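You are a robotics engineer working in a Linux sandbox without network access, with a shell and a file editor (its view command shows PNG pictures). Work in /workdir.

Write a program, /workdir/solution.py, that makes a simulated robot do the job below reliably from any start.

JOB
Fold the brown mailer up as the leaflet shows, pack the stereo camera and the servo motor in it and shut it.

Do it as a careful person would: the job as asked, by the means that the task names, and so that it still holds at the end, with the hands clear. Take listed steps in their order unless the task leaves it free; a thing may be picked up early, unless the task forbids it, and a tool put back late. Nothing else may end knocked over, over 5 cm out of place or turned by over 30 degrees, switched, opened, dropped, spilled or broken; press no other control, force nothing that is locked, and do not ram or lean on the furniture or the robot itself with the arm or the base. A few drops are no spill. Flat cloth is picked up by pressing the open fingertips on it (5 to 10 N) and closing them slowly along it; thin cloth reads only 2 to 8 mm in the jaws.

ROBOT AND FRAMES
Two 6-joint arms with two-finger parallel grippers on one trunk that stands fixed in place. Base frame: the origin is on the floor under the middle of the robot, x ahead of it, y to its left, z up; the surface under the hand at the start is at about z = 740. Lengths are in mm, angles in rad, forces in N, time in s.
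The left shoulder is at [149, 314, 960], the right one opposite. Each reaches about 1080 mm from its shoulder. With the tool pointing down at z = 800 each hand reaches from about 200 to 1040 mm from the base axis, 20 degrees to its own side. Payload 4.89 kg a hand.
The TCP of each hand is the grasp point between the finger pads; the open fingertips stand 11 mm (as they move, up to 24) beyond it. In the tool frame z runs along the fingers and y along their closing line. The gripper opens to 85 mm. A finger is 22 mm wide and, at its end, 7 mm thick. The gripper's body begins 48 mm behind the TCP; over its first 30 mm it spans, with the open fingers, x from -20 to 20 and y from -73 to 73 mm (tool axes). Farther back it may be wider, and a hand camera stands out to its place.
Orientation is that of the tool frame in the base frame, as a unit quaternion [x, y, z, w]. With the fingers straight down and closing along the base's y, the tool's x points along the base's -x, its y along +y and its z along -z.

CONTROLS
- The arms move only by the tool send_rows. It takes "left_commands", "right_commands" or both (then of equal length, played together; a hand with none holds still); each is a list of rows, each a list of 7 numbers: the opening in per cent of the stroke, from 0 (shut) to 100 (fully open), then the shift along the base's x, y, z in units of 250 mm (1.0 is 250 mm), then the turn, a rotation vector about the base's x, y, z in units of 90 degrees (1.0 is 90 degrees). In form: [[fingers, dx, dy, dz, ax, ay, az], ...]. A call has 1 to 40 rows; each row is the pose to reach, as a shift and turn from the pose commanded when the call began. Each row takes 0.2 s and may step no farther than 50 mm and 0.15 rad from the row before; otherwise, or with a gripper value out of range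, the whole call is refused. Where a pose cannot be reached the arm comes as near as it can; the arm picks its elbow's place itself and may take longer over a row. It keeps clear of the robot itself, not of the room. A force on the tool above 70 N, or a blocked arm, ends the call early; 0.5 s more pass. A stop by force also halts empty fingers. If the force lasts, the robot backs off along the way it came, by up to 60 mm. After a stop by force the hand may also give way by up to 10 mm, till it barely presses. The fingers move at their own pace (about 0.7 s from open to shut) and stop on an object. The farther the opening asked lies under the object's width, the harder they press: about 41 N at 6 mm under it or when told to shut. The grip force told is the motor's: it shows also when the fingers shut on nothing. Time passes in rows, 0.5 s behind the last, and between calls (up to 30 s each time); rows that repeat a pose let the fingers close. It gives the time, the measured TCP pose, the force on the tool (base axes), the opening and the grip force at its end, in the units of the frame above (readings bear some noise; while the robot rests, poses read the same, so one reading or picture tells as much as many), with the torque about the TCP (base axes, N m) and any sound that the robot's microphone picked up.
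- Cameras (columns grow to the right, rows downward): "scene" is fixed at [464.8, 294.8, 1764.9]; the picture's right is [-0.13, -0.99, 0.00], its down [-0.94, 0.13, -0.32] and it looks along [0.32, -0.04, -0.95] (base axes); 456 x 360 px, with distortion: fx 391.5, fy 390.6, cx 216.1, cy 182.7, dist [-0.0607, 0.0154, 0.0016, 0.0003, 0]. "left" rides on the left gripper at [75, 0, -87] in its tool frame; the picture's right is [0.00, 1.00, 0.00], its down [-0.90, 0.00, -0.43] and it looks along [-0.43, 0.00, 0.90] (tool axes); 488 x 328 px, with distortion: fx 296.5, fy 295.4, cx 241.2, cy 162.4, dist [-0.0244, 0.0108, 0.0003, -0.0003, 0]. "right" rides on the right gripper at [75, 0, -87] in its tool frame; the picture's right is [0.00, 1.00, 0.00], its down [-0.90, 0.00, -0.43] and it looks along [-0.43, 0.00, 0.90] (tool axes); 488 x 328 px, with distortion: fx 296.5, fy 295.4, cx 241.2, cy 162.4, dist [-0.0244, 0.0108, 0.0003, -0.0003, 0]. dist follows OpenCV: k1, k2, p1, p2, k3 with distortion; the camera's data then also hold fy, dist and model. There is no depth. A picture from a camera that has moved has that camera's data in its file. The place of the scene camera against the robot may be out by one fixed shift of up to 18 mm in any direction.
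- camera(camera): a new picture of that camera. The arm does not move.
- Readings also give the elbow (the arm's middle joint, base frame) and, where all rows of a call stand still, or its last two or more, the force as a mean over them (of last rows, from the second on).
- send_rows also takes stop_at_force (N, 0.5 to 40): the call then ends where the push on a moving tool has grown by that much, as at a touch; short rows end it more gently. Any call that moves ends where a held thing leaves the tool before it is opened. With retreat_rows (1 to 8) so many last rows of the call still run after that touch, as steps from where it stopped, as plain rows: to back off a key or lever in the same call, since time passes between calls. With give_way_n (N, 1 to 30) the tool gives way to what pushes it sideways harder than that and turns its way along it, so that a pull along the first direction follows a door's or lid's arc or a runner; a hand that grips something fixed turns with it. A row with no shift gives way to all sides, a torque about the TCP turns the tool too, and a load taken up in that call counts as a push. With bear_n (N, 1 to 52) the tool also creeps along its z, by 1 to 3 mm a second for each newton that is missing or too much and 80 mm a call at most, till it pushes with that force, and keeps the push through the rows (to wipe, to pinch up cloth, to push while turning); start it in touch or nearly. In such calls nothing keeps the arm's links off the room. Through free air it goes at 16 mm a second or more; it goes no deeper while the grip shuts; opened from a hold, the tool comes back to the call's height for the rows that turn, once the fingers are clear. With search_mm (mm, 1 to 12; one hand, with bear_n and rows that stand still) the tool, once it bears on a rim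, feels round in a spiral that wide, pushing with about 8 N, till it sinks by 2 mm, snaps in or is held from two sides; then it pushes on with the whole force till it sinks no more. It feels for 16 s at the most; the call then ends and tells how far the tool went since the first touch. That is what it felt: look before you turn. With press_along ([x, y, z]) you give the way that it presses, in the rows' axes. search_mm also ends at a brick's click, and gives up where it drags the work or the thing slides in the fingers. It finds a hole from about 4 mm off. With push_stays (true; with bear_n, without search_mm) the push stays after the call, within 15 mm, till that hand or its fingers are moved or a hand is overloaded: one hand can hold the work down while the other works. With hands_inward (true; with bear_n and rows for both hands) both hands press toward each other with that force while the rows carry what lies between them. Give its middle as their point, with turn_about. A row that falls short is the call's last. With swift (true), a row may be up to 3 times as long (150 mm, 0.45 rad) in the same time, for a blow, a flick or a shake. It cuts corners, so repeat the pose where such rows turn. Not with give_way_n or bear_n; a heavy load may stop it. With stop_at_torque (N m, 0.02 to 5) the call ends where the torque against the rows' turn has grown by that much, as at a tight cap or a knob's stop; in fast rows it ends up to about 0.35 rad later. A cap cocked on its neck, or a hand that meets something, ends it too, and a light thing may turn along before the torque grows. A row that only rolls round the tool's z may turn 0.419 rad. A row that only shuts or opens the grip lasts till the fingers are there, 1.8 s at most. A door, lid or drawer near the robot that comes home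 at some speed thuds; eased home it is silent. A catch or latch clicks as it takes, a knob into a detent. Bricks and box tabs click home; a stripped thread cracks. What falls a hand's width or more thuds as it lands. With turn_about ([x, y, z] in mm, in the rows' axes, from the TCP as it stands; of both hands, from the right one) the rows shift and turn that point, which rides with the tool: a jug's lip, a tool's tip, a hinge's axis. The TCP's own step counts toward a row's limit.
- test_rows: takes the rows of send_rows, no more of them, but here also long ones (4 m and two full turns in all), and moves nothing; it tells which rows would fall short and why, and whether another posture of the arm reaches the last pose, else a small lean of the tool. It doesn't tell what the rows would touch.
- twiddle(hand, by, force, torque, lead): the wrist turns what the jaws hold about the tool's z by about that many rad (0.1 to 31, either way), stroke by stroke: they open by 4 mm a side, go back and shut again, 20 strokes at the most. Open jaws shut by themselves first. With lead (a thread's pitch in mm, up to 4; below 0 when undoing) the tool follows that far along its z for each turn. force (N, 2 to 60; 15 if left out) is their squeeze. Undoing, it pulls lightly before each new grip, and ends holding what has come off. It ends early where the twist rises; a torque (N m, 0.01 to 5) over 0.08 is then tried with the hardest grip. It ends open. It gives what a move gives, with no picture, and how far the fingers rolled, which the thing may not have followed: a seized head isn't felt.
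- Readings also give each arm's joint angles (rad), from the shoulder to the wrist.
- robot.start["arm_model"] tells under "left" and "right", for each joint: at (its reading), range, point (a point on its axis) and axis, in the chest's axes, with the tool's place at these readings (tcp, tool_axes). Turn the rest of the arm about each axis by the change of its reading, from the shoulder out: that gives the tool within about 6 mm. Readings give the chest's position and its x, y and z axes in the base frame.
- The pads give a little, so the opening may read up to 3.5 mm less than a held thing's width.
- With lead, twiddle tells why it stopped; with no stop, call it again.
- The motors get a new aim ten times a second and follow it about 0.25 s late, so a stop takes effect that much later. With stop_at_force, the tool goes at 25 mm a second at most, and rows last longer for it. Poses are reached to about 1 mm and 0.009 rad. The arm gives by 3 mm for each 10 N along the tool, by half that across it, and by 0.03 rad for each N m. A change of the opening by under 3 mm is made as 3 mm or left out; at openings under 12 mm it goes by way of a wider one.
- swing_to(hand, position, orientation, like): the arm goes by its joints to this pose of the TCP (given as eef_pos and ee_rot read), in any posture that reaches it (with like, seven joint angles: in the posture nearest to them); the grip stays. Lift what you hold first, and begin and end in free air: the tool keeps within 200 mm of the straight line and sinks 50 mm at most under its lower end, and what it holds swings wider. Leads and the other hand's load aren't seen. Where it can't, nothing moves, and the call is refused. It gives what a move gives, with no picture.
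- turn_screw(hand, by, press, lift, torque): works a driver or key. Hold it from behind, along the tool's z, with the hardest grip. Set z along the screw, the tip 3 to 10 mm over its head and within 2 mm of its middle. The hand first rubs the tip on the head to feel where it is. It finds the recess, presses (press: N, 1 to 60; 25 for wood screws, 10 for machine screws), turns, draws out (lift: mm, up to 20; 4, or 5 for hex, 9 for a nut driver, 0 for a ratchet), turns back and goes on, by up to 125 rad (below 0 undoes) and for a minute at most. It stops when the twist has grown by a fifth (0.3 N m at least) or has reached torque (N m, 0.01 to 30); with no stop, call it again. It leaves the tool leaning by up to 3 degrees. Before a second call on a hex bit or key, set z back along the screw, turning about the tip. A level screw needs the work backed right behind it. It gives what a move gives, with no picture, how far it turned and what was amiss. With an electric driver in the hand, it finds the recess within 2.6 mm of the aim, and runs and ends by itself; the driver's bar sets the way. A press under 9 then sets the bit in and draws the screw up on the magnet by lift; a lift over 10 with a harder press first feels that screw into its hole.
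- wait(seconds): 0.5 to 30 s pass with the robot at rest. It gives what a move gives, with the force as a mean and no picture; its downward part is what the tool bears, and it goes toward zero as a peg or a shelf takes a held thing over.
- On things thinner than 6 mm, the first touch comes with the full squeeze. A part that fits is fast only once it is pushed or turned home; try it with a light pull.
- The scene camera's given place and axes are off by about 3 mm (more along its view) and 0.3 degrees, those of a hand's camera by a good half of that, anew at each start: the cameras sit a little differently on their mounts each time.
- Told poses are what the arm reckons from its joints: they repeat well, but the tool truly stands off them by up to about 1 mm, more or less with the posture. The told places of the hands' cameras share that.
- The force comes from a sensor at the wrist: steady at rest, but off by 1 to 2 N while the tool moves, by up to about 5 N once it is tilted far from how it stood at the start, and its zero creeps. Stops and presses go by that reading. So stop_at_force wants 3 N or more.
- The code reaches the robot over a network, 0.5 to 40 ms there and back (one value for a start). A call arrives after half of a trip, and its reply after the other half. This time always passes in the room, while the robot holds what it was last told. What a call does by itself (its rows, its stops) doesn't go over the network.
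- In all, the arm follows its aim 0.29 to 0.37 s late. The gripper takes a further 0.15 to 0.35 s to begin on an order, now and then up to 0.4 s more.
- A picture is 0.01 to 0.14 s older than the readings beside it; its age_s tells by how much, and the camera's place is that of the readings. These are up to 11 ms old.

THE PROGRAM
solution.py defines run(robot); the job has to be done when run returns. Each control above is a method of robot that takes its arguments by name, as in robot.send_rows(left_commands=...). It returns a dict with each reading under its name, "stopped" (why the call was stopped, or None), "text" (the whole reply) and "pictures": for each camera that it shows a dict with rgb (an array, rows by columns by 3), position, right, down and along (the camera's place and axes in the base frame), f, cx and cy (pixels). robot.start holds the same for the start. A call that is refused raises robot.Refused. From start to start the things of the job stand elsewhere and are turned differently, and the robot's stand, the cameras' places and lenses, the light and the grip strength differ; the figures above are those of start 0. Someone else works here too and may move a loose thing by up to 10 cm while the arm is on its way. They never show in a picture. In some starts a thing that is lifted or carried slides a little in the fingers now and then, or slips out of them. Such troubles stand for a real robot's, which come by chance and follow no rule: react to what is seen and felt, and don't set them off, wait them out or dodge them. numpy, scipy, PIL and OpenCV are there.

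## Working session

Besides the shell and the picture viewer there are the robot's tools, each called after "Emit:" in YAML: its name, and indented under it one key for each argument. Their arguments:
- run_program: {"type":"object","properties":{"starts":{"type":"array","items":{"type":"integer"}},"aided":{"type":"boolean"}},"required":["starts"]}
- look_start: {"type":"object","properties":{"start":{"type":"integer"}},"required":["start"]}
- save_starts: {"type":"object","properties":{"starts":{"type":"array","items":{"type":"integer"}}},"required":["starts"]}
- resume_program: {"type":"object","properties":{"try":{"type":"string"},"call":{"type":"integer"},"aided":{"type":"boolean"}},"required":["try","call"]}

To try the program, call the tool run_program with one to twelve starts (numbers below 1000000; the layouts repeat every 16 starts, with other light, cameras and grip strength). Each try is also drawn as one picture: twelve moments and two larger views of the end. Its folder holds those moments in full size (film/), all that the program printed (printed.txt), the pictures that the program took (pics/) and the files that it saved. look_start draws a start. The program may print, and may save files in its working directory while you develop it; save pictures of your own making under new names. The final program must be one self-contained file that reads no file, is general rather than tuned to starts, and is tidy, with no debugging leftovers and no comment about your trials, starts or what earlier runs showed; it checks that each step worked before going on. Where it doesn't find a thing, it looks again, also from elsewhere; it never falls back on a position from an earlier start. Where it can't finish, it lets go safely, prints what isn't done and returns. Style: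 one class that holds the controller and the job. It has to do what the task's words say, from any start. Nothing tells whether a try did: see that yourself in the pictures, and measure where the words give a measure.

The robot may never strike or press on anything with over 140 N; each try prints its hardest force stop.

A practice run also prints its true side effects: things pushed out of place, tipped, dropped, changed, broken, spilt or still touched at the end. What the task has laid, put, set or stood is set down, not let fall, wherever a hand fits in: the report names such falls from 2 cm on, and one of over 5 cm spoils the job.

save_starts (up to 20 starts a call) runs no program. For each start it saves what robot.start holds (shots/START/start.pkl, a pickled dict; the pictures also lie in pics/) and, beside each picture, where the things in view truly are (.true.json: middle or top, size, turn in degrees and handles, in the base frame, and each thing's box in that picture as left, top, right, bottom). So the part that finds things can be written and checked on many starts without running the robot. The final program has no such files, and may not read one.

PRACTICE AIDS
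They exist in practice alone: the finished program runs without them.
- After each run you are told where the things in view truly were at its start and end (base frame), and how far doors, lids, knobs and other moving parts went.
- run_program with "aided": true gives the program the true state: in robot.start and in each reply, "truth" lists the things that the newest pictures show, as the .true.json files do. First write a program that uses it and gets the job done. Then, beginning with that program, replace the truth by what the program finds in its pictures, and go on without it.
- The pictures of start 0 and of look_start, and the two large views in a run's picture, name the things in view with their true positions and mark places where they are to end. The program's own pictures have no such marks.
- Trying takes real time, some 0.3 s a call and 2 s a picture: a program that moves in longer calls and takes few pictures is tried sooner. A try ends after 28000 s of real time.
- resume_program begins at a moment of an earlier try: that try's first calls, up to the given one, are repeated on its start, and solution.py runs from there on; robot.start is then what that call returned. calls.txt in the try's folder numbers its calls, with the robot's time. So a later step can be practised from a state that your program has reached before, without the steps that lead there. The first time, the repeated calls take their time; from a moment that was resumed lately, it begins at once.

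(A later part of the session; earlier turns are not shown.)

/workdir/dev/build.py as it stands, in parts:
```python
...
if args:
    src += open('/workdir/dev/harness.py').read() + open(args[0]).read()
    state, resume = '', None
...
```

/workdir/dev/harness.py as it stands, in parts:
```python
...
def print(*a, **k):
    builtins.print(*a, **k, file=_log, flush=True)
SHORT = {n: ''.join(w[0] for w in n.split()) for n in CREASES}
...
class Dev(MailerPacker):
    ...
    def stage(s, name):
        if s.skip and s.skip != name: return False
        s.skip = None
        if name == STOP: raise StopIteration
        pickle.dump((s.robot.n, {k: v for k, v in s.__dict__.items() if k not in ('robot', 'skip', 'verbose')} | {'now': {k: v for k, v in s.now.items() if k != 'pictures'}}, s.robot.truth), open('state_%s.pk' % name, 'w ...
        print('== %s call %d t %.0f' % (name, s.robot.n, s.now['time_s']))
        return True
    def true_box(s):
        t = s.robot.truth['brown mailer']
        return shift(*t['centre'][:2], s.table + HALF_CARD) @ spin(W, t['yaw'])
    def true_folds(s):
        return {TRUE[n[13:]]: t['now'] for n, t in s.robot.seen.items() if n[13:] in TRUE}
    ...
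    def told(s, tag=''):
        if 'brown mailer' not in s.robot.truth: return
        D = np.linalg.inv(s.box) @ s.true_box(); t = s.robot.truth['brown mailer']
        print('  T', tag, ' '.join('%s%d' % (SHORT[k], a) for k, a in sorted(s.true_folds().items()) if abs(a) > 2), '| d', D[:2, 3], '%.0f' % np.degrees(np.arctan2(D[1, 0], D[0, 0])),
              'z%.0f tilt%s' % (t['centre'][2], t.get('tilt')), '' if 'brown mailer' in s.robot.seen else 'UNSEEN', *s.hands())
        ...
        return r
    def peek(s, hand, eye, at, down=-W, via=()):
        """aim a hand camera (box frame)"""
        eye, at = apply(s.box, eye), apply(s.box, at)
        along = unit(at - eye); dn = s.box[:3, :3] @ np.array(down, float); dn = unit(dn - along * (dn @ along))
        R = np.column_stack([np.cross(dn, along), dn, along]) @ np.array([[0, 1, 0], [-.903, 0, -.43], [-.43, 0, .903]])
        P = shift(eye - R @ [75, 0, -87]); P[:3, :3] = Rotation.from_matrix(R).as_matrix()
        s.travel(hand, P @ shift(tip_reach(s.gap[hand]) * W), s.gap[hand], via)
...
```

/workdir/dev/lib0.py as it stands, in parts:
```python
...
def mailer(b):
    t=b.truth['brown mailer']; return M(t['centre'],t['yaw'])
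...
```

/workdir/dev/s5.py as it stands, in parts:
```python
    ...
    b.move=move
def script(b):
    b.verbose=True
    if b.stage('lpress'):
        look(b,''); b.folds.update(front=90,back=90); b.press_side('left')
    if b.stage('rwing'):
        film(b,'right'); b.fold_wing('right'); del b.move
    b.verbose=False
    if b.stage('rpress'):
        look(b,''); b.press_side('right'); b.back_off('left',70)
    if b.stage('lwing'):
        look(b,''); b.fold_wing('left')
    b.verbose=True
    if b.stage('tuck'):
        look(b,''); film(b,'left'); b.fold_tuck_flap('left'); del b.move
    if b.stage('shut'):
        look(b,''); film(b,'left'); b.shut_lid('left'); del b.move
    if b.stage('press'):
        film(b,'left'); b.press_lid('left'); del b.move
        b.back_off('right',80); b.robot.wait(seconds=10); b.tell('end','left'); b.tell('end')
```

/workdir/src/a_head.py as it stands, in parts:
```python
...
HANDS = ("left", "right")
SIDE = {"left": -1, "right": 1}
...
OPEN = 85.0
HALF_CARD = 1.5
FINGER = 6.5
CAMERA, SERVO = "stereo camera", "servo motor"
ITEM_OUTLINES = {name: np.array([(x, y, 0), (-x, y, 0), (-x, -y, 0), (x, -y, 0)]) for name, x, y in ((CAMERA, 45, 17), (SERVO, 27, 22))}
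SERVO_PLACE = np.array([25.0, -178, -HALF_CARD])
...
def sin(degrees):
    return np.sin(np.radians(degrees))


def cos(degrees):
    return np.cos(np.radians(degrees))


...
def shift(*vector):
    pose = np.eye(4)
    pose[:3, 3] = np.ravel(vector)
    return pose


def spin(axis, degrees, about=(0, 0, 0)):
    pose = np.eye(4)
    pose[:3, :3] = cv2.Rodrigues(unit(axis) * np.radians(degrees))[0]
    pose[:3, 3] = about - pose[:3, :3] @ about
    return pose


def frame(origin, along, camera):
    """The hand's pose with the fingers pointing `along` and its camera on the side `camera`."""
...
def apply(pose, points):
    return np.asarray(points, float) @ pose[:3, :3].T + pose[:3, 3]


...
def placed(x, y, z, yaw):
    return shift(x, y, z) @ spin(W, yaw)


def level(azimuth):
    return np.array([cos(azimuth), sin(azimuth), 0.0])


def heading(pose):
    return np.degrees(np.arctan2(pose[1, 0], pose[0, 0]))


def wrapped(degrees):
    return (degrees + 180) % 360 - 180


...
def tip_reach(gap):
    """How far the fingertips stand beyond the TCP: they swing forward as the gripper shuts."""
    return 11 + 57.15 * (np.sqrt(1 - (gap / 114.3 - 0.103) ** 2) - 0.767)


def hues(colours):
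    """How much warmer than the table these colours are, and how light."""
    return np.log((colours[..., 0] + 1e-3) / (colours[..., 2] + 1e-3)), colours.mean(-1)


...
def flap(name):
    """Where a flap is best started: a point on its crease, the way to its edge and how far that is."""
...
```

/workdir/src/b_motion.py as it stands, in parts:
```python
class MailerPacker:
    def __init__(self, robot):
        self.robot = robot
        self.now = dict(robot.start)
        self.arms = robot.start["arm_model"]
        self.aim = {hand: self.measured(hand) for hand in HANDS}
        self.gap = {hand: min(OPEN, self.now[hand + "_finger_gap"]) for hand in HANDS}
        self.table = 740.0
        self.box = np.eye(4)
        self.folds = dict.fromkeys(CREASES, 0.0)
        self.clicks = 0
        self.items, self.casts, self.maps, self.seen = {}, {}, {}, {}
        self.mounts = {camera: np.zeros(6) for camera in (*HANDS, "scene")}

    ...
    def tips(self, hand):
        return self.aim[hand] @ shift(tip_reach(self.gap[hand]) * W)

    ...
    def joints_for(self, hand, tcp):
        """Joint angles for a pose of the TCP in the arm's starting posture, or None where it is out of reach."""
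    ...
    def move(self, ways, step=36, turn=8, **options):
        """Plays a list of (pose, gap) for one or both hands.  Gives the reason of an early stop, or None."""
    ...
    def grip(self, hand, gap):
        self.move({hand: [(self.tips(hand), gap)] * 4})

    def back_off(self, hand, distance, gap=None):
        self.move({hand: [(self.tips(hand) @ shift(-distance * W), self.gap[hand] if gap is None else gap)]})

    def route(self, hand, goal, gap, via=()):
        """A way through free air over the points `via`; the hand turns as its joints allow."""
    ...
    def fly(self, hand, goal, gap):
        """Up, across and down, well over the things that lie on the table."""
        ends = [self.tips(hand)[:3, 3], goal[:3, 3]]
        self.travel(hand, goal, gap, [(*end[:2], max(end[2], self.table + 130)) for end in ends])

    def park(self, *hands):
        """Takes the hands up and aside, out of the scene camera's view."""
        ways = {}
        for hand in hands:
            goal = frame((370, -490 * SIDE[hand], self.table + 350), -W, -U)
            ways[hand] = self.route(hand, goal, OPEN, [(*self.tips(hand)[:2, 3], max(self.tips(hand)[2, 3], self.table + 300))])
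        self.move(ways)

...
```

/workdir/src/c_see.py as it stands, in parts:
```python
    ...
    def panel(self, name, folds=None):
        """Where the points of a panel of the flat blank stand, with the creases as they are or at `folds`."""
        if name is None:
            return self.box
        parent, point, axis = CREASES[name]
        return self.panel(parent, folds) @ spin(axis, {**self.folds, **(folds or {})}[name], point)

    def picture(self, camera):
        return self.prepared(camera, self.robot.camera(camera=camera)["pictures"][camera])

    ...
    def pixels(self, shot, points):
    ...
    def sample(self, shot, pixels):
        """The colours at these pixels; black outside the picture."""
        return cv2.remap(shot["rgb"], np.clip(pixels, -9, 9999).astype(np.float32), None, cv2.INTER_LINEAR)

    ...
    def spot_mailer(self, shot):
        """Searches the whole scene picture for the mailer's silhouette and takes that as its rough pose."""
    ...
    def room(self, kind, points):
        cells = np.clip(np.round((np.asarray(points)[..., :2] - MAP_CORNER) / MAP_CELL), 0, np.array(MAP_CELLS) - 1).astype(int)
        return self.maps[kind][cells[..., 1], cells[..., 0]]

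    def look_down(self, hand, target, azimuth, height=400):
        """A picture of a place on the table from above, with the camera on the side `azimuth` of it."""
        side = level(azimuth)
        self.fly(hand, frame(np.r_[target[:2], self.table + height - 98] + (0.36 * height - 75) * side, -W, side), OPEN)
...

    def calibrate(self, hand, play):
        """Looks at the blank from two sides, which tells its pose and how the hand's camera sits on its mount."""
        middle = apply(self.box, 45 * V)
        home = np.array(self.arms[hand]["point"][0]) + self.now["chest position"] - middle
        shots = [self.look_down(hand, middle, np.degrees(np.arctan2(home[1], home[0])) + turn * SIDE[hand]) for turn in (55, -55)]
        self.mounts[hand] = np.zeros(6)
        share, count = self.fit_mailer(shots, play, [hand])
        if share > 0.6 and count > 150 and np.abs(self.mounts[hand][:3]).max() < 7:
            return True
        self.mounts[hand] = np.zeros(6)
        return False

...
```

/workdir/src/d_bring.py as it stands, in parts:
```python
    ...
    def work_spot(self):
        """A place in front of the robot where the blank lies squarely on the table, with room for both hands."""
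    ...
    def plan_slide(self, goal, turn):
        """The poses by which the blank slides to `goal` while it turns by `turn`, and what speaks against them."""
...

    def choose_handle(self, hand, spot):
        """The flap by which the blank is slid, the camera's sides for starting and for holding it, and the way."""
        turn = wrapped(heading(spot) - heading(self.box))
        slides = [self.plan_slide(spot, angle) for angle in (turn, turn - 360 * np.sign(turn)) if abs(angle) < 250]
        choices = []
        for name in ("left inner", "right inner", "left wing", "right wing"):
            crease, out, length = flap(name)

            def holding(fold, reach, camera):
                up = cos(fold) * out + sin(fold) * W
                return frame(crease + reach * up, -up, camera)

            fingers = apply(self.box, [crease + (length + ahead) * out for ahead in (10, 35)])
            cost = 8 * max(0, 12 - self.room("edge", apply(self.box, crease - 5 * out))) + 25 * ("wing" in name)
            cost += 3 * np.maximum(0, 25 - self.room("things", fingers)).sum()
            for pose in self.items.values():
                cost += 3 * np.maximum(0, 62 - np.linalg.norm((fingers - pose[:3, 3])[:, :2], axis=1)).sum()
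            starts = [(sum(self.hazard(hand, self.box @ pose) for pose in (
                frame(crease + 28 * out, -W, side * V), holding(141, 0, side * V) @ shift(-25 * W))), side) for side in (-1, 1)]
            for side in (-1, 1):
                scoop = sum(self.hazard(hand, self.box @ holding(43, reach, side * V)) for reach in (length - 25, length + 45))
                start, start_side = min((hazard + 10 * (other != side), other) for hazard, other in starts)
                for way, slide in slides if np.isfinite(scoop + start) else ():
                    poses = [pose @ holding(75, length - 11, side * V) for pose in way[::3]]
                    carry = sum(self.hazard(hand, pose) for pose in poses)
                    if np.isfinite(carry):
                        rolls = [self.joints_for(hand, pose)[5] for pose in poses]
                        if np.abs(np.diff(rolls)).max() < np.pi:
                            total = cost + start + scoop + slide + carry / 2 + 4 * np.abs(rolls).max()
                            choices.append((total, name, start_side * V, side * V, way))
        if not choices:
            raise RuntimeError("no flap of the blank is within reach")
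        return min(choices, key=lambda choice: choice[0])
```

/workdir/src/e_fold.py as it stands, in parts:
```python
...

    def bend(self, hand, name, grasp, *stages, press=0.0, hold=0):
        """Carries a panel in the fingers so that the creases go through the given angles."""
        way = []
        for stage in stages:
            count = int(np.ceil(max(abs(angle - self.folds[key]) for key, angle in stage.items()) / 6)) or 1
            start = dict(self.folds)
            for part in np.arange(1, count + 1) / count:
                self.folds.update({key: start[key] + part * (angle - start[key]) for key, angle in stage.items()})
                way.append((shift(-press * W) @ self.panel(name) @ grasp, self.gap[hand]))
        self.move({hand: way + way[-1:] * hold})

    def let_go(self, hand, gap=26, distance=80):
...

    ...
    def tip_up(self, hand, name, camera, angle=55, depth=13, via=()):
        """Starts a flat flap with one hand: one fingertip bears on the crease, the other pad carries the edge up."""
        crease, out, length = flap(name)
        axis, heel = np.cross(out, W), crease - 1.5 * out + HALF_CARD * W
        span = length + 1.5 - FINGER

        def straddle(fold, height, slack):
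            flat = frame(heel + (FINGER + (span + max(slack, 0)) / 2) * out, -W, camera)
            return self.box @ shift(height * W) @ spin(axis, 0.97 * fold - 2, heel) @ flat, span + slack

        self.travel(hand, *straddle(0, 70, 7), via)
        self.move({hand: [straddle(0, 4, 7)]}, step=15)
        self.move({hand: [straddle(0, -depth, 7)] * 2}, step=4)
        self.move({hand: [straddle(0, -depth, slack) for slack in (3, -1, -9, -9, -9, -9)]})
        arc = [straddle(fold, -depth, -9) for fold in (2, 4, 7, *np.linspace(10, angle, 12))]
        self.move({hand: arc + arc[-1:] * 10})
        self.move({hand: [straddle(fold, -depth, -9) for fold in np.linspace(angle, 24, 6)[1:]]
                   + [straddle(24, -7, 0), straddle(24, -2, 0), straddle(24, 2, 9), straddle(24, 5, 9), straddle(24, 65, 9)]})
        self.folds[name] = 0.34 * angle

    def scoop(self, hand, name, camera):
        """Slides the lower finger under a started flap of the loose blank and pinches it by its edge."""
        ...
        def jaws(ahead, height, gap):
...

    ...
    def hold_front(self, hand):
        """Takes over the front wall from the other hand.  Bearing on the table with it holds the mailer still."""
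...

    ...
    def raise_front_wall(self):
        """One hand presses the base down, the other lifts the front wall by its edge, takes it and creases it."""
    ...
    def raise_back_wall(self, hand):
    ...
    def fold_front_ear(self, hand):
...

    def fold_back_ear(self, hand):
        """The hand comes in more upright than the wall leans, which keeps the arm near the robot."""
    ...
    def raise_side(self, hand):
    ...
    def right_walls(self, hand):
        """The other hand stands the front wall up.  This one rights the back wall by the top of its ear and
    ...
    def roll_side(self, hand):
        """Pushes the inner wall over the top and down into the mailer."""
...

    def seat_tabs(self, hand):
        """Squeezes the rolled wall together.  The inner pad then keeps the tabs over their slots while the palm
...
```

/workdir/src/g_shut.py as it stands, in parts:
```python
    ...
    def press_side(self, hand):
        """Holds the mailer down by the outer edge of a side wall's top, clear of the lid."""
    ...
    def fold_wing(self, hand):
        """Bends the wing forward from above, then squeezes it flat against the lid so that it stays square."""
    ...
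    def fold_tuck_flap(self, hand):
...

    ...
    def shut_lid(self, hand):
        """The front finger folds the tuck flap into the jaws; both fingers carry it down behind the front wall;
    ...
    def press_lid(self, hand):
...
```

```bash
cd /workdir; python - <<'E'
s=open('src/d_bring.py').read()
a=s.index('    def choose_handle(')
s=s[:a]+'''    def choose_handle(self, hand, spot):
        """The flap by which the blank is slid, the camera's sides for starting and for holding it, and the way,
        which ends early where the wrist has to take a new grip."""
        turn = wrapped(heading(spot) - heading(self.box))
        slides = [self.plan_slide(spot, angle) for angle in (turn, turn - 360 * np.sign(turn)) if abs(angle) < 250]
        choices = []
        for name in ("left inner", "right inner", "left wing", "right wing"):
            crease, out, length = flap(name)

            def holding(fold, reach, side):
                up = cos(fold) * out + sin(fold) * W
                return frame(crease + reach * up, -up, side * V)

            fingers = apply(self.box, [crease + (length + ahead) * out for ahead in (10, 35)])
            cost = 3 * np.maximum(0, 25 - self.room("things", fingers)).sum()
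            for pose in self.items.values():
                cost += 3 * np.maximum(0, 62 - np.linalg.norm((fingers - pose[:3, 3])[:, :2], axis=1)).sum()
            starts = {side: 0 for side in (-1, 1)}
            if self.folds[name] < STARTED:
                cost += 30 + 50 * ("wing" in name) + 10 * max(0, 12 - self.room("edge", apply(self.box, crease - 5 * out)))
                starts = {side: self.hazard(hand, self.box @ frame(crease + 28 * out, -W, side * V))
                          + self.hazard(hand, self.box @ holding(141, 25, side)) for side in starts}
            for side in (-1, 1):
                scoop = sum(self.hazard(hand, self.box @ holding(43, reach, side)) for reach in (length - 25, length + 45))
                start, start_side = min((hazard + 10 * (other != side), other) for other, hazard in starts.items())
                for way, slide in slides if np.isfinite(scoop + start) else ():
                    total, roll = cost + start + scoop + slide, self.joints_for(hand, self.box @ holding(43, length, side))[5]
                    for k in range(0, len(way), 2):
                        pose = way[k] @ holding(75, length - 11, side)
                        hazard, joints = self.hazard(hand, pose), self.joints_for(hand, pose)
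                        if np.isinf(hazard) or abs(joints[5] - roll) > np.pi:
                            break
                        total, roll = total + hazard / 2, joints[5]
                        if k >= 8:
                            rest = 0 if k == len(way) - 1 else 190 - 4 * k
                            choices.append((total + rest + 4 * abs(roll), name, start_side * V, side * V, way[:k + 1]))
        if not choices:
            raise RuntimeError("no flap of the blank is within reach")
        return min(choices, key=lambda choice: choice[0])

    def slide_blank(self, hand, name, grasp, way):
        self.bend(hand, name, grasp, {name: 75})
        poses = []
        for self.box in way:
            poses.append((self.panel(name) @ grasp, 0))
        if self.move({hand: poses}, step=16, turn=3.5) or not self.holds_card(hand):
            self.box = self.aim[hand] @ shift(tip_reach(0) * W) @ np.linalg.inv(grasp) @ np.linalg.inv(self.panel(name)) @ self.box
            self.box = placed(*self.box[:2, 3], self.table + HALF_CARD, heading(self.box))
        self.folds[name] = 33
        loose = shift((self.panel(name, {name: 45}) @ grasp)[:3, 3] - (self.panel(name, {name: 75}) @ grasp)[:3, 3])
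        loose = loose @ self.panel(name, {name: 75}) @ grasp
        self.move({hand: [(self.tips(hand), 12)] * 3 + [(loose, 26), (loose, 26), (shift(70 * W) @ loose, 26)]}, step=10)

    def bring_blank(self):
        """Takes the blank by a flap and slides it to the work spot."""
        hand = "left"
        for _ in range(8):
            off = np.linalg.inv(self.spot) @ self.box
            if np.linalg.norm(off[:2, 3]) < 16 and abs(heading(off)) < 6:
                return
            _, name, start_side, side, way = self.choose_handle(hand, self.spot)
            if self.folds[name] >= STARTED or self.tip_up(hand, name, start_side):
                grasp = self.scoop(hand, name, side)
                if self.holds_card(hand):
                    self.slide_blank(hand, name, grasp, way)
                else:
                    self.let_go(hand)
            self.find_mailer(hand)
            self.folds[name] = self.seen.get(name, 0.0) if self.folds[name] else 0.0
        raise RuntimeError("the blank doesn't come along")

'''
open('src/d_bring.py','w').write(s)

s=open('src/a_head.py').read()
s=s.replace('FINGER = 6.5\n','FINGER = 6.5\nSTARTED = 11\n')
open('src/a_head.py','w').write(s)
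s=open('src/b_motion.py').read()
s=s.replace("self.box = np.eye(4)","self.box = self.spot = shift(700, 0, self.table + HALF_CARD)")
open('src/b_motion.py','w').write(s)

s=open('src/c_see.py').read()
s=s.replace('''    def calibrate(self, hand, play):
        """Looks at the blank from two sides, which tells its pose and how the hand's camera sits on its mount."""
        middle = apply(self.box, 45 * V)
        home = np.array(self.arms[hand]["point"][0]) + self.now["chest position"] - middle
        shots = [self.look_down(hand, middle, np.degrees(np.arctan2(home[1], home[0])) + turn * SIDE[hand]) for turn in (55, -55)]
''','''    def view_mailer(self, hand, turn=0):
        """A picture of the mailer from above, from the shoulder's side of it or `turn` degrees round from there."""
        middle = apply(self.box, 45 * V)
        home = np.array(self.arms[hand]["point"][0]) + self.now["chest position"] - middle
        return self.look_down(hand, middle, np.degrees(np.arctan2(home[1], home[0])) + turn * SIDE[hand])

    def sight(self, shot, play=3.0):
        """Corrects the mailer's pose by a picture.  Tells whether the picture shows it about where it should be."""
        box = self.box
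        share, count = self.fit_mailer([shot], play)
        if share < 0.5 or count < 25:
            self.box, self.seen = box, {}
        return bool(self.seen) or self.box is not box

    def find_mailer(self, hand):
        """Measures the mailer's pose from above; where it isn't there, the scene camera looks for it first."""
        for turn in (-30, 30, -30):
            if self.sight(self.view_mailer(hand, turn), 7):
                return
            self.park(hand)
            scene = self.picture("scene")
            self.spot_mailer(scene)
            self.sight(scene, 5)
        raise RuntimeError("the mailer isn't to be found")

    def calibrate(self, hand, play):
        """Looks at the blank from two sides, which tells its pose and how the hand's camera sits on its mount."""
        shots = [self.view_mailer(hand, turn) for turn in (55, -55)]
''')
open('src/c_see.py','w').write(s)

s=open('src/e_fold.py').read()
s=s.replace('''    def bend(''','''    def holds_card(self, hand):
        return 1.5 < self.now[hand + "_finger_gap"] < 5

    def bend(''')
s=s.replace('''        crease, out, length = flap(name)
        axis, heel = np.cross''','''        crease, out, length = flap(name)
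        axis, heel = np.cross''')
s=s.replace('''        self.travel(hand, *straddle(0, 70, 7), via)
        self.move({hand: [straddle(0, 4, 7)]}, step=15)
''','''        self.travel(hand, *straddle(0, 70, 7), via)
        if not self.sight(self.picture(hand), 2):
            return False
        self.move({hand: [straddle(0, 40, 7), straddle(0, 4, 7)]}, step=15)
''')
s=s.replace("        self.folds[name] = 0.34 * angle\n","        self.folds[name] = 0.34 * angle\n        return True\n")
open('src/e_fold.py','w').write(s)

open('src/f_pack.py','w').write('''    # ------------------------------------------------------------------ the items

    def seek(self, hand, name):
        """Looks for an item that isn't where it was: with the scene camera, then from above all round."""
        self.park(hand)
        pose = self.find_item(self.picture("scene"), name)
        last = self.items.get(name, self.spot)[:2, 3]
        for x, y in (np.clip(last, (330, -150), (850, 450)), (430, 0), (800, 100), (850, 400)):
            if pose is None:
                pose = self.find_item(self.look_down(hand, (x, y), 180), name)
        if pose is None:
            raise RuntimeError(f"the {name} isn't to be found")
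        self.items[name] = pose

    def item_grasp(self, hand, name):
        """The fingertips' pose and opening for taking an item.  Where it is far away the hand leans, and the jaws
        may come at a slant, for they turn the item as they shut."""
        pose, best = self.items[name], (np.inf,)
        middle = apply(pose, (-5, -2, 0) if name == SERVO else (0, 0, 0))
        for cost, lean, twist in sorted((lean + 1.2 * abs(twist), lean, twist) for lean in (0, 14, 22, 30, 37, 44, 51)
                                        for twist in (0, -14, 14, -28, 28, -42, 42)):
            for end, camera in ((0, 1), (180, 1), (0, -1), (180, -1))[:4 if 0 < lean < 40 else 2] if cost < best[0] else ():
                ahead = level(heading(pose) + end + twist)
                grasp = frame(middle + sin(lean) * (7 * ahead + 11 * W) + 3.5 * W, sin(lean) * ahead - cos(lean) * W, camera * ahead)
                hazard = self.hazard(hand, grasp)
                if np.isfinite(hazard):
                    hazard += self.hazard(hand, grasp @ shift(-100 * W)) + 2 * abs(self.joints_for(hand, grasp @ shift(-18 * W))[5])
                    best = min(best, (cost + hazard, end, camera, grasp, OPEN if twist else 66), key=lambda choice: choice[0])
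        if np.isinf(best[0]):
            raise RuntimeError(f"the {name} is out of reach")
        return best[3:]

    def holds_item(self, hand):
        return self.now[hand + "_finger_gap"] > self.gap[hand] + 3

    def pick(self, hand, name):
        """Takes an item and lifts it just clear of the table.  Gives the pose in which it was taken."""
        for _ in range(6):
            if name not in self.items:
                self.seek(hand, name)
            expected, (grasp, gap) = self.items[name], self.item_grasp(hand, name)
            self.fly(hand, grasp @ shift(-100 * W), gap)
            pose = self.find_item(self.picture(hand), name, expected[:3, 3])
            if pose is None:
                self.seek(hand, name)
                continue
            if name == CAMERA and abs(wrapped(heading(pose) - heading(expected))) > 90:
                pose = pose @ spin(W, 180)
            self.items[name], change = pose, np.linalg.inv(expected) @ pose
            if np.linalg.norm(change[:2, 3]) > 15 or abs(heading(change)) > 15:
                continue
            grasp = pose @ np.linalg.inv(expected) @ grasp
            if not self.move({hand: [(grasp @ shift(-45 * W), gap), (grasp, gap)]}, step=12):
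                self.move({hand: [(grasp, part) for part in np.arange(gap, 12, -6)] + [(grasp, 12)] * 4})
                self.move({hand: [(shift(12 * W) @ grasp, 12)]}, step=6)
                if self.holds_item(hand):
                    return grasp
            self.let_go(hand, gap, 60)
        raise RuntimeError(f"the {name} can't be picked up")

    def carry(self, hand, way):
        return not self.move({hand: way}, step=16, turn=6) and self.holds_item(hand)

    def set_down(self, hand, pose, ease=10):
        """Lowers what the hand holds until it stands and eases the jaws.  False if it stands too high for that."""
        self.move({hand: [(shift(-2 * W) @ pose, self.gap[hand])]}, step=5, stop_at_force=5)
        if self.tips(hand)[2, 3] > pose[2, 3] + 25:
            return False
        self.grip(hand, self.now[hand + "_finger_gap"] + ease)
        return True

    def shift_item(self, hand, name, grasp, place, azimuth=None):
        """Carries an item low over the table and sets it down at `place`, with the hand turned to `azimuth`."""
        turn = 0 if azimuth is None else azimuth - heading(grasp)
        goal = shift(*place[:2], 0) @ spin(W, turn) @ shift(*-grasp[:2, 3], 0) @ grasp
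        arrived = self.carry(hand, self.route(hand, shift(12 * W) @ goal, self.gap[hand])) and self.set_down(hand, goal)
        here = self.tips(hand)
        self.items[name] = placed(*here[:2, 3], self.table, heading(here))
        self.let_go(hand, 66, 70)
        return arrived

    def clear_work_spot(self):
        """The servo waits between the work spot and the robot, out of the blank's way."""
        self.spot = self.work_spot()
        place = apply(self.spot, SERVO_PLACE)
        for _ in range(4):
            if self.shift_item("left", SERVO, self.pick("left", SERVO), place, heading(self.spot) + 180):
                return
        raise RuntimeError("the servo keeps slipping")

    def staging_place(self, hand, name):
        """The nearest free place where the hand can take an item upright."""
        shoulder = np.array(self.arms[hand]["point"][0][:2])
        places = np.stack(np.meshgrid(np.arange(400, 950, 10), np.arange(-200, 700, 10)), -1).reshape(-1, 2)
        cost = (np.maximum(0, np.linalg.norm(places - shoulder, axis=1) - 820) + np.maximum(0, 310 - np.linalg.norm(places - self.box[:2, 3], axis=1))
                + np.maximum(0, 85 - self.room("edge", places)) + np.maximum(0, 130 - self.room("things", places)))
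        return places[np.argmin(4 * cost + np.linalg.norm(places - self.items[name][:2, 3], axis=1))]

    def overhang(self, hand):
        """How far the middle of the stereo camera is off the fingertips' toward the hand's camera."""
        shot, reach = self.picture(hand), np.arange(15, 90, 0.5)
        warmth, light = hues(self.sample(shot, self.pixels(shot, apply(self.tips(hand), [[(x, y, 2.5) for x in reach] for y in (-8, 0, 8)]))))
        blue = ((warmth < -0.45) & (light > 0.04)).sum(0) >= 2
        return reach[blue].max() - 45 if blue.any() else np.inf

    def lay_in(self, hand, name):
        """Carries an item round the lid, over the wall and down into its half of the mailer.  The hand leans
        inward there, which lets the item lie farther out than the fingers' backs would allow."""
        s = SIDE[hand]

        def over(u, v, w, lean=0):
            return self.box @ frame((u, v, w), (s * sin(lean), sin(6), -1), -V), self.gap[hand]

        here = apply(np.linalg.inv(self.box), self.tips(hand)[:3, 3])
        behind = [(s * 215, v, 14) for v in (170, 3) if v < here[1]]
        entry = (s * 160, 3) if behind or here[1] > -110 else (s * 30, -135)
        if not self.carry(hand, self.route(hand, *over(*entry, 16), apply(self.box, behind) if behind else ())):
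            return False
        if not self.carry(hand, [over(*entry, 72), over(s * 26, 3, 72, 10)]):
            return False
        v = 4 + (self.overhang(hand) if name == CAMERA else 0)
        if abs(v - 4) < 16 and self.carry(hand, [over(s * 34, v, 72, 10)]) and self.set_down(hand, over(s * 34, v, 5, 10)[0], 7):
            self.back_off(hand, 85)
            return True
        if self.holds_item(hand) and self.carry(hand, [over(s * 30, 3, 75), over(*entry, 75), over(*entry, 16)]):
            self.set_down(hand, over(*entry, 3)[0])
        return False

    def pack(self, hand, name):
        for _ in range(7):
            grasp = self.pick(hand, name)
            if grasp[2, 2] > -cos(5):
                self.shift_item(hand, name, grasp, self.staging_place(hand, name))
            elif self.lay_in(hand, name):
                return
            else:
                here = self.tips(hand)
                self.items[name] = placed(*here[:2, 3], self.table, heading(here))
                self.let_go(hand, 50, 70)
        raise RuntimeError(f"the {name} won't go in")

''')
open('src/h_job.py','w').write('''
    # ------------------------------------------------------------------ the job

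    def fold_end_walls(self):
        self.calibrate("right", 3)
        self.raise_front_wall()

    def fold_back(self):
        self.hold_front("right")
        self.raise_back_wall("left")

    def fold_left_ears(self):
        self.fold_back_ear("left")
        self.fold_front_ear("left")

    def fold_right_ears(self):
        self.hold_front("left")
        self.fold_front_ear("right")
        self.fold_back_ear("right")

    def raise_sides(self):
        self.raise_side("right")
        self.hold_front("right")
        self.raise_side("left")

    def lock_right(self):
        self.right_walls("left")
        self.roll_side("right")
        self.seat_tabs("right")

    def lock_left(self):
        self.back_off("left", 80)
        self.roll_side("left")
        self.seat_tabs("left")
        for hand in HANDS:
            self.let_go(hand, 24, 90)
        for side in HANDS:
            self.folds.update({side + " front ear": 90, side + " back ear": 90, side + " outer": 90, side + " top": 90, side + " inner": 90})
        self.folds.update(front=90, back=90)

    def pack_camera(self):
        self.park("right")
        self.find_mailer("left")
        self.pack("left", CAMERA)
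        self.park("left")

    def pack_servo(self):
        self.pack("right", SERVO)

    def fold_wings(self):
        self.find_mailer("right")
        self.park("right")
        self.press_side("left")
        self.fold_wing("right")
        self.press_side("right")
        self.back_off("left", 70)
        self.fold_wing("left")

    def shut(self):
        self.fold_tuck_flap("left")
        self.shut_lid("left")
        self.press_lid("left")
        self.back_off("right", 80)

    def steps(self):
        return (self.survey, self.clear_work_spot, self.bring_blank, self.fold_end_walls, self.fold_back, self.fold_left_ears,
                self.fold_right_ears, self.raise_sides, self.lock_right, self.lock_left, self.pack_camera, self.pack_servo, self.fold_wings, self.shut)
''')
s=open('dev/harness.py').read()
s=s.replace("    def peek(",'''    def picture(s, camera):
        shot = super().picture(camera)
        if getattr(s.robot, 'truth', None) is not None:
            pickle.dump({'box': s.box, 'folds': dict(s.folds), 'mounts': dict(s.mounts), 'casts': s.casts, 'truth': getattr(s.robot, 'seen', {}), 'camera': camera,
                         'shot': {k: (v.astype(np.float16) if k == 'rgb' else v) for k, v in shot.items()}, 'who': [f.name for f in traceback.extract_stack()[-5:-1]]}, open('look_%03d.pk' % s.robot.n, 'wb'))
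        return shot
    def fit_mailer(s, shots, play=4.0, calibrate=()):
        old = s.box; r = super().fit_mailer(shots, play, calibrate); D = np.linalg.inv(old) @ s.box; e = ''
        if 'brown mailer' in getattr(s.robot, 'seen', {}):
            E = np.linalg.inv(s.true_box()) @ s.box; tf = s.true_folds()
            e = 'err %s ' % np.r_[E[:2, 3], heading(E)] + ' '.join('%s%d/%d' % (SHORT[k], a, tf[k]) for k, a in s.seen.items() if k in tf and abs(a - tf[k]) > 4)
        print('  fit%d %s %s %.2f/%d moved %s' % (s.robot.n, traceback.extract_stack()[-3].name, shots[0]['camera'][0], *r, np.r_[D[:2, 3], heading(D)]), e, *[s.mounts[c] for c in calibrate])
        return r
    def find_item(s, shot, name, near=None):
        p = super().find_item(shot, name, near); t = getattr(s.robot, 'seen', {}).get(name)
        print('  item%d' % s.robot.n, name[:5], shot['camera'][0], None if p is None else np.r_[p[:2, 3], heading(p)] - (0 if t is None else np.r_[t['centre'][:2], t['yaw']]), '' if t is None else t['centre'])
        return p
    def choose_handle(s, *a):
        r = super().choose_handle(*a); print('  handle %.0f' % r[0], r[1], r[2][1], r[3][1], len(r[4]), 'spot', s.spot[:2, 3]); return r
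    def peek(''')
open('dev/harness.py','w').write(s)
open('dev/s6.py','w').write('''def script(b):
    plain = b.travel
    def travel(hand, *a, **k):
        plain(hand, *a, **k)
        if traceback.extract_stack()[-2].name not in ('fly', 'tip_up'):
            b.picture(hand); b.told(traceback.extract_stack()[-2].name)
            if 'brown mailer' in b.robot.seen and b.aid: b.box = b.true_box()
    b.aid = True
    for step in b.steps():
        if b.stage(step.__name__):
            b.verbose = step.__name__ in ('clear_work_spot', 'bring_blank', 'pack_camera', 'pack_servo')
            b.travel = travel
            try: step()
            finally: del b.travel
''')
E
python dev/v_plan.py "[3,54,14,30,46,22,38,19]"; python dev/build.py dev/s6.py -fold_end_walls
```

```text
3 [475. 100.] 137 right inner 1.0 1.0 clear 25 mid 179 3.4s [ 6.6  8.1 12.9 -0.  -0.   0.1]
54 [420.  25.] 184 right inner 1.0 1.0 clear 25 mid 170 3.4s [ 2.4  9.1  8.7 -0.   0.   0. ]
14 [415.   0.] 540 right inner 1.0 1.0 clear 7 mid 190 3.2s [ 8.8 -3.5 11.3 -0.   0.1 -0.2]
30 [460.  -5.] 366 right wing 1.0 1.0 clear -14 mid 120 3.2s [ 0.5  6.4  8.  -0.1 -0.  -0.2]
46 [435.   0.] 168 right inner 1.0 1.0 clear 21 mid 180 3.2s [ 2.8  5.7 10.4 -0.   0.  -0.2]
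22 [420.  20.] 190 right inner 1.0 1.0 clear 25 mid 155 3.4s [ 1.1  0.6  9.2  0.  -0.   0.1]
38 [420.   5.] 201 right wing 1.0 1.0 clear 20 mid 155 3.5s [-6.8 13.6  1.3 -0.   0.   0.1]
19 [480. 100.] 151 right inner 1.0 1.0 clear 20 mid 168 3.5s [12.4  2.6  8.7 -0.   0.   0.1]
```

Emit:
run_program:
  starts: [0,22]
  aided: true

```text
start 0: the program ran to its end; ended at 303 s after 118 calls; force stops 0; side effects: none; picture: runs/041_start0/film.png
truly, at the start (base frame, mm): brown mailer middle [744.0, 389.0, 741.0], turned -136.0 degrees; stereo camera middle [983.0, 435.0, 750.0], turned 166.0 degrees; brown mailer inside top [747.0, 386.0, 743.0], turned -136.0 degrees; servo motor middle [622.0, 127.0, 749.0], turned 145.0 degrees; brown mailer right front ear middle [609.0, 373.0, 741.0], turned to -0.0 degrees (shut 90.0, open 0.0); brown mailer front wall middle [687.0, 449.0, 741.0], turned to -0.0 degrees (shut 90.0, open 0.0)
truly, at the end (base frame, mm): brown mailer middle [517.0, -12.0, 742.0], turned -89.0 degrees; stereo camera middle [983.0, 435.0, 750.0], turned 166.0 degrees; brown mailer inside top [521.0, -12.0, 743.0], turned -89.0 degrees; servo motor middle [335.0, -15.0, 749.0], turned 89.0 degrees; brown mailer front wall middle [434.0, -14.0, 742.0], turned to 0.2 degrees (shut 90.0, open 0.0); brown mailer left outer wall middle [514.0, 106.0, 742.0], turned to 0.5 degrees (shut 90.0, open 0.0); brown mailer left front ear middle [432.0, 95.0, 742.0], turned to 0.2 degrees (shut 90.0, open 0.0); brown mailer left inner wall middle [513.0, 164.0, 761.0], turned to 39.0 degrees (shut 90.0, open 0.0); brown mailer back wall middle [600.0, -11.0, 742.0], turned to -0.0 degrees (shut 90.0, open 0.0); brown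 mailer left wall top middle [514.0, 139.0, 742.0], turned to 1.0 degrees (shut 90.0, open 0.0); brown mailer left back ear middle [597.0, 98.0, 742.0], turned to 0.2 degrees (shut 90.0, open 0.0); brown mailer right outer wall middle [519.0, -130.0, 742.0], turned to 0.2 degrees (shut 90.0, open 0.0); brown mailer right front ear middle [437.0, -123.0, 742.0], turned to 0.6 degrees (shut 90.0, open 0.0); brown mailer right back ear middle [601.0, -119.0, 742.0], turned to 0.5 degrees (shut 90.0, open 0.0); brown mailer right inner wall middle [520.0, -190.0, 759.0], turned to 35.8 degrees (shut 90.0, open 0.0); brown mailer right wall top middle [520.0, -163.0, 742.0], turned to 0.8 degrees (shut 90.0, open 0.0)
truly, parts that move: brown mailer right front ear turns from 90 (shut) to 0 (open) degrees: -0 at the start, -0 to 0.6 on the way, 0.6 at the end; brown mailer front wall turns from 90 (shut) to 0 (open) degrees: -0 at the start, -0 to 0.2 on the way, 0.2 at the end; brown mailer right inner wall turns from 90 (shut) to 0 (open) degrees: 0 at the start, 0 to 67.3 on the way, 35.8 at the end; brown mailer right wall top turns from 90 (shut) to 0 (open) degrees: 0 at the start, -1.9 to 4.8 on the way, 0.8 at the end; brown mailer left outer wall turns from 90 (shut) to 0 (open) degrees: -0 at the start, -0.3 to 2.1 on the way, 0.5 at the end; brown mailer back wall turns from 90 (shut) to 0 (open) degrees: -0 at the start, -0.3 to -0 on the way, -0 at the end; brown mailer left front ear turns from 90 (shut) to 0 (open) degrees: -0 at the start, -0 to 0.3 on the way, 0.2 at the end; brown mailer right outer wall turns from 90 (shut) to 0 (open) degrees: -0 at the start, -0.2 to 0.6 on the way, 0.2 at the end

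start 22: the program ran to its end; ended at 303 s after 114 calls; force stops 0; side effects: none; picture: runs/041_start22/film.png
truly, at the start (base frame, mm): brown mailer middle [767.0, 108.0, 741.0], turned 80.0 degrees; stereo camera middle [1045.0, 99.0, 750.0], turned 126.0 degrees; brown mailer inside top [763.0, 109.0, 743.0], turned 80.0 degrees; servo motor middle [586.0, -41.0, 749.0], turned 45.0 degrees; mailer leaflet middle [757.0, -225.0, 873.0], turned -169.0 degrees; brown mailer left inner wall middle [737.0, -73.0, 741.0], turned to 0.0 degrees (shut 90.0, open 0.0); brown mailer left wall top middle [742.0, -41.0, 741.0], turned to 0.0 degrees (shut 90.0, open 0.0); wiring chart middle [790.0, -466.0, 880.0], turned 0.0 degrees; brown mailer right lid wing middle [620.0, 233.0, 741.0], turned to 0.0 degrees (shut 90.0, open 0.0); brown mailer left outer wall middle [748.0, -8.0, 741.0], turned to -0.0 degrees (shut 90.0, open 0.0); brown mailer left back ear middle [668.0, 15.0, 741.0], turned to 0.0 degrees (shut 90.0, open 0.0); brown mailer right back ear middle [705.0, 229.0, 741.0], turned to 0.0 degrees (shut 90.0, open 0.0); brown mailer lid middle [604.0, 136.0, 741.0], turned to -0.0 degrees (shut 90.0, open 0.0); brown mailer tuck flap middle [527.0, 149.0, 741.0], turned to -0.0 degrees (shut 90.0, open 0.0); brown mailer left lid wing middle [587.0, 39.0, 741.0], turned to 0.0 degrees (shut 90.0, open 0.0); brown mailer left front ear middle [830.0, -13.0, 741.0], turned to -0.0 degrees (shut 90.0, open 0.0)
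truly, at the end (base frame, mm): brown mailer middle [429.0, 1.0, 742.0], turned -89.0 degrees; stereo camera middle [1045.0, 99.0, 750.0], turned 126.0 degrees; brown mailer inside top [433.0, 1.0, 743.0], turned -89.0 degrees; servo motor middle [249.0, -10.0, 749.0], turned -90.0 degrees; brown mailer front wall middle [346.0, 0.0, 742.0], turned to 0.1 degrees (shut 90.0, open 0.0); brown mailer left outer wall middle [427.0, 119.0, 742.0], turned to 0.6 degrees (shut 90.0, open 0.0); brown mailer left front ear middle [345.0, 108.0, 742.0], turned to 0.1 degrees (shut 90.0, open 0.0); brown mailer left inner wall middle [425.0, 178.0, 761.0], turned to 38.1 degrees (shut 90.0, open 0.0); brown mailer back wall middle [512.0, 3.0, 742.0], turned to -0.0 degrees (shut 90.0, open 0.0); brown mailer left wall top middle [426.0, 152.0, 742.0], turned to 1.1 degrees (shut 90.0, open 0.0); brown mailer left back ear middle [509.0, 111.0, 742.0], turned to 0.1 degrees (shut 90.0, open 0.0); brown mailer right front ear middle [349.0, -109.0, 742.0], turned to 0.6 degrees (shut 90.0, open 0.0); brown mailer right outer wall middle [431.0, -117.0, 742.0], turned to 0.2 degrees (shut 90.0, open 0.0); stapler arm middle [309.0, -340.0, 781.0], turned to -0.0 degrees (shut 0.0, open 9.0); brown mailer right back ear middle [513.0, -106.0, 742.0], turned to 0.7 degrees (shut 90.0, open 0.0); brown mailer right inner wall middle [432.0, -176.0, 759.0], turned to 36.6 degrees (shut 90.0, open 0.0)
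truly, parts that move: brown mailer left inner wall turns from 90 (shut) to 0 (open) degrees: 0 at the start, 0 to 68.8 on the way, 38.1 at the end; brown mailer left wall top turns from 90 (shut) to 0 (open) degrees: 0 at the start, -1.4 to 8.2 on the way, 1.1 at the end; brown mailer right lid wing turns from 90 (shut) to 0 (open) degrees: 0 at the start, 0 to 0 on the way, 0 at the end; brown mailer left outer wall turns from 90 (shut) to 0 (open) degrees: -0 at the start, -0.2 to 2.6 on the way, 0.6 at the end; brown mailer left back ear turns from 90 (shut) to 0 (open) degrees: 0 at the start, 0 to 0.2 on the way, 0.1 at the end; brown mailer right back ear turns from 90 (shut) to 0 (open) degrees: 0 at the start, 0 to 0.7 on the way, 0.7 at the end; brown mailer lid turns from 90 (shut) to 0 (open) degrees: -0 at the start, -0 to 0.1 on the way, -0 at the end; brown mailer tuck flap turns from 90 (shut) to 0 (open) degrees: -0 at the start, -0 to -0 on the way, -0 at the end
```

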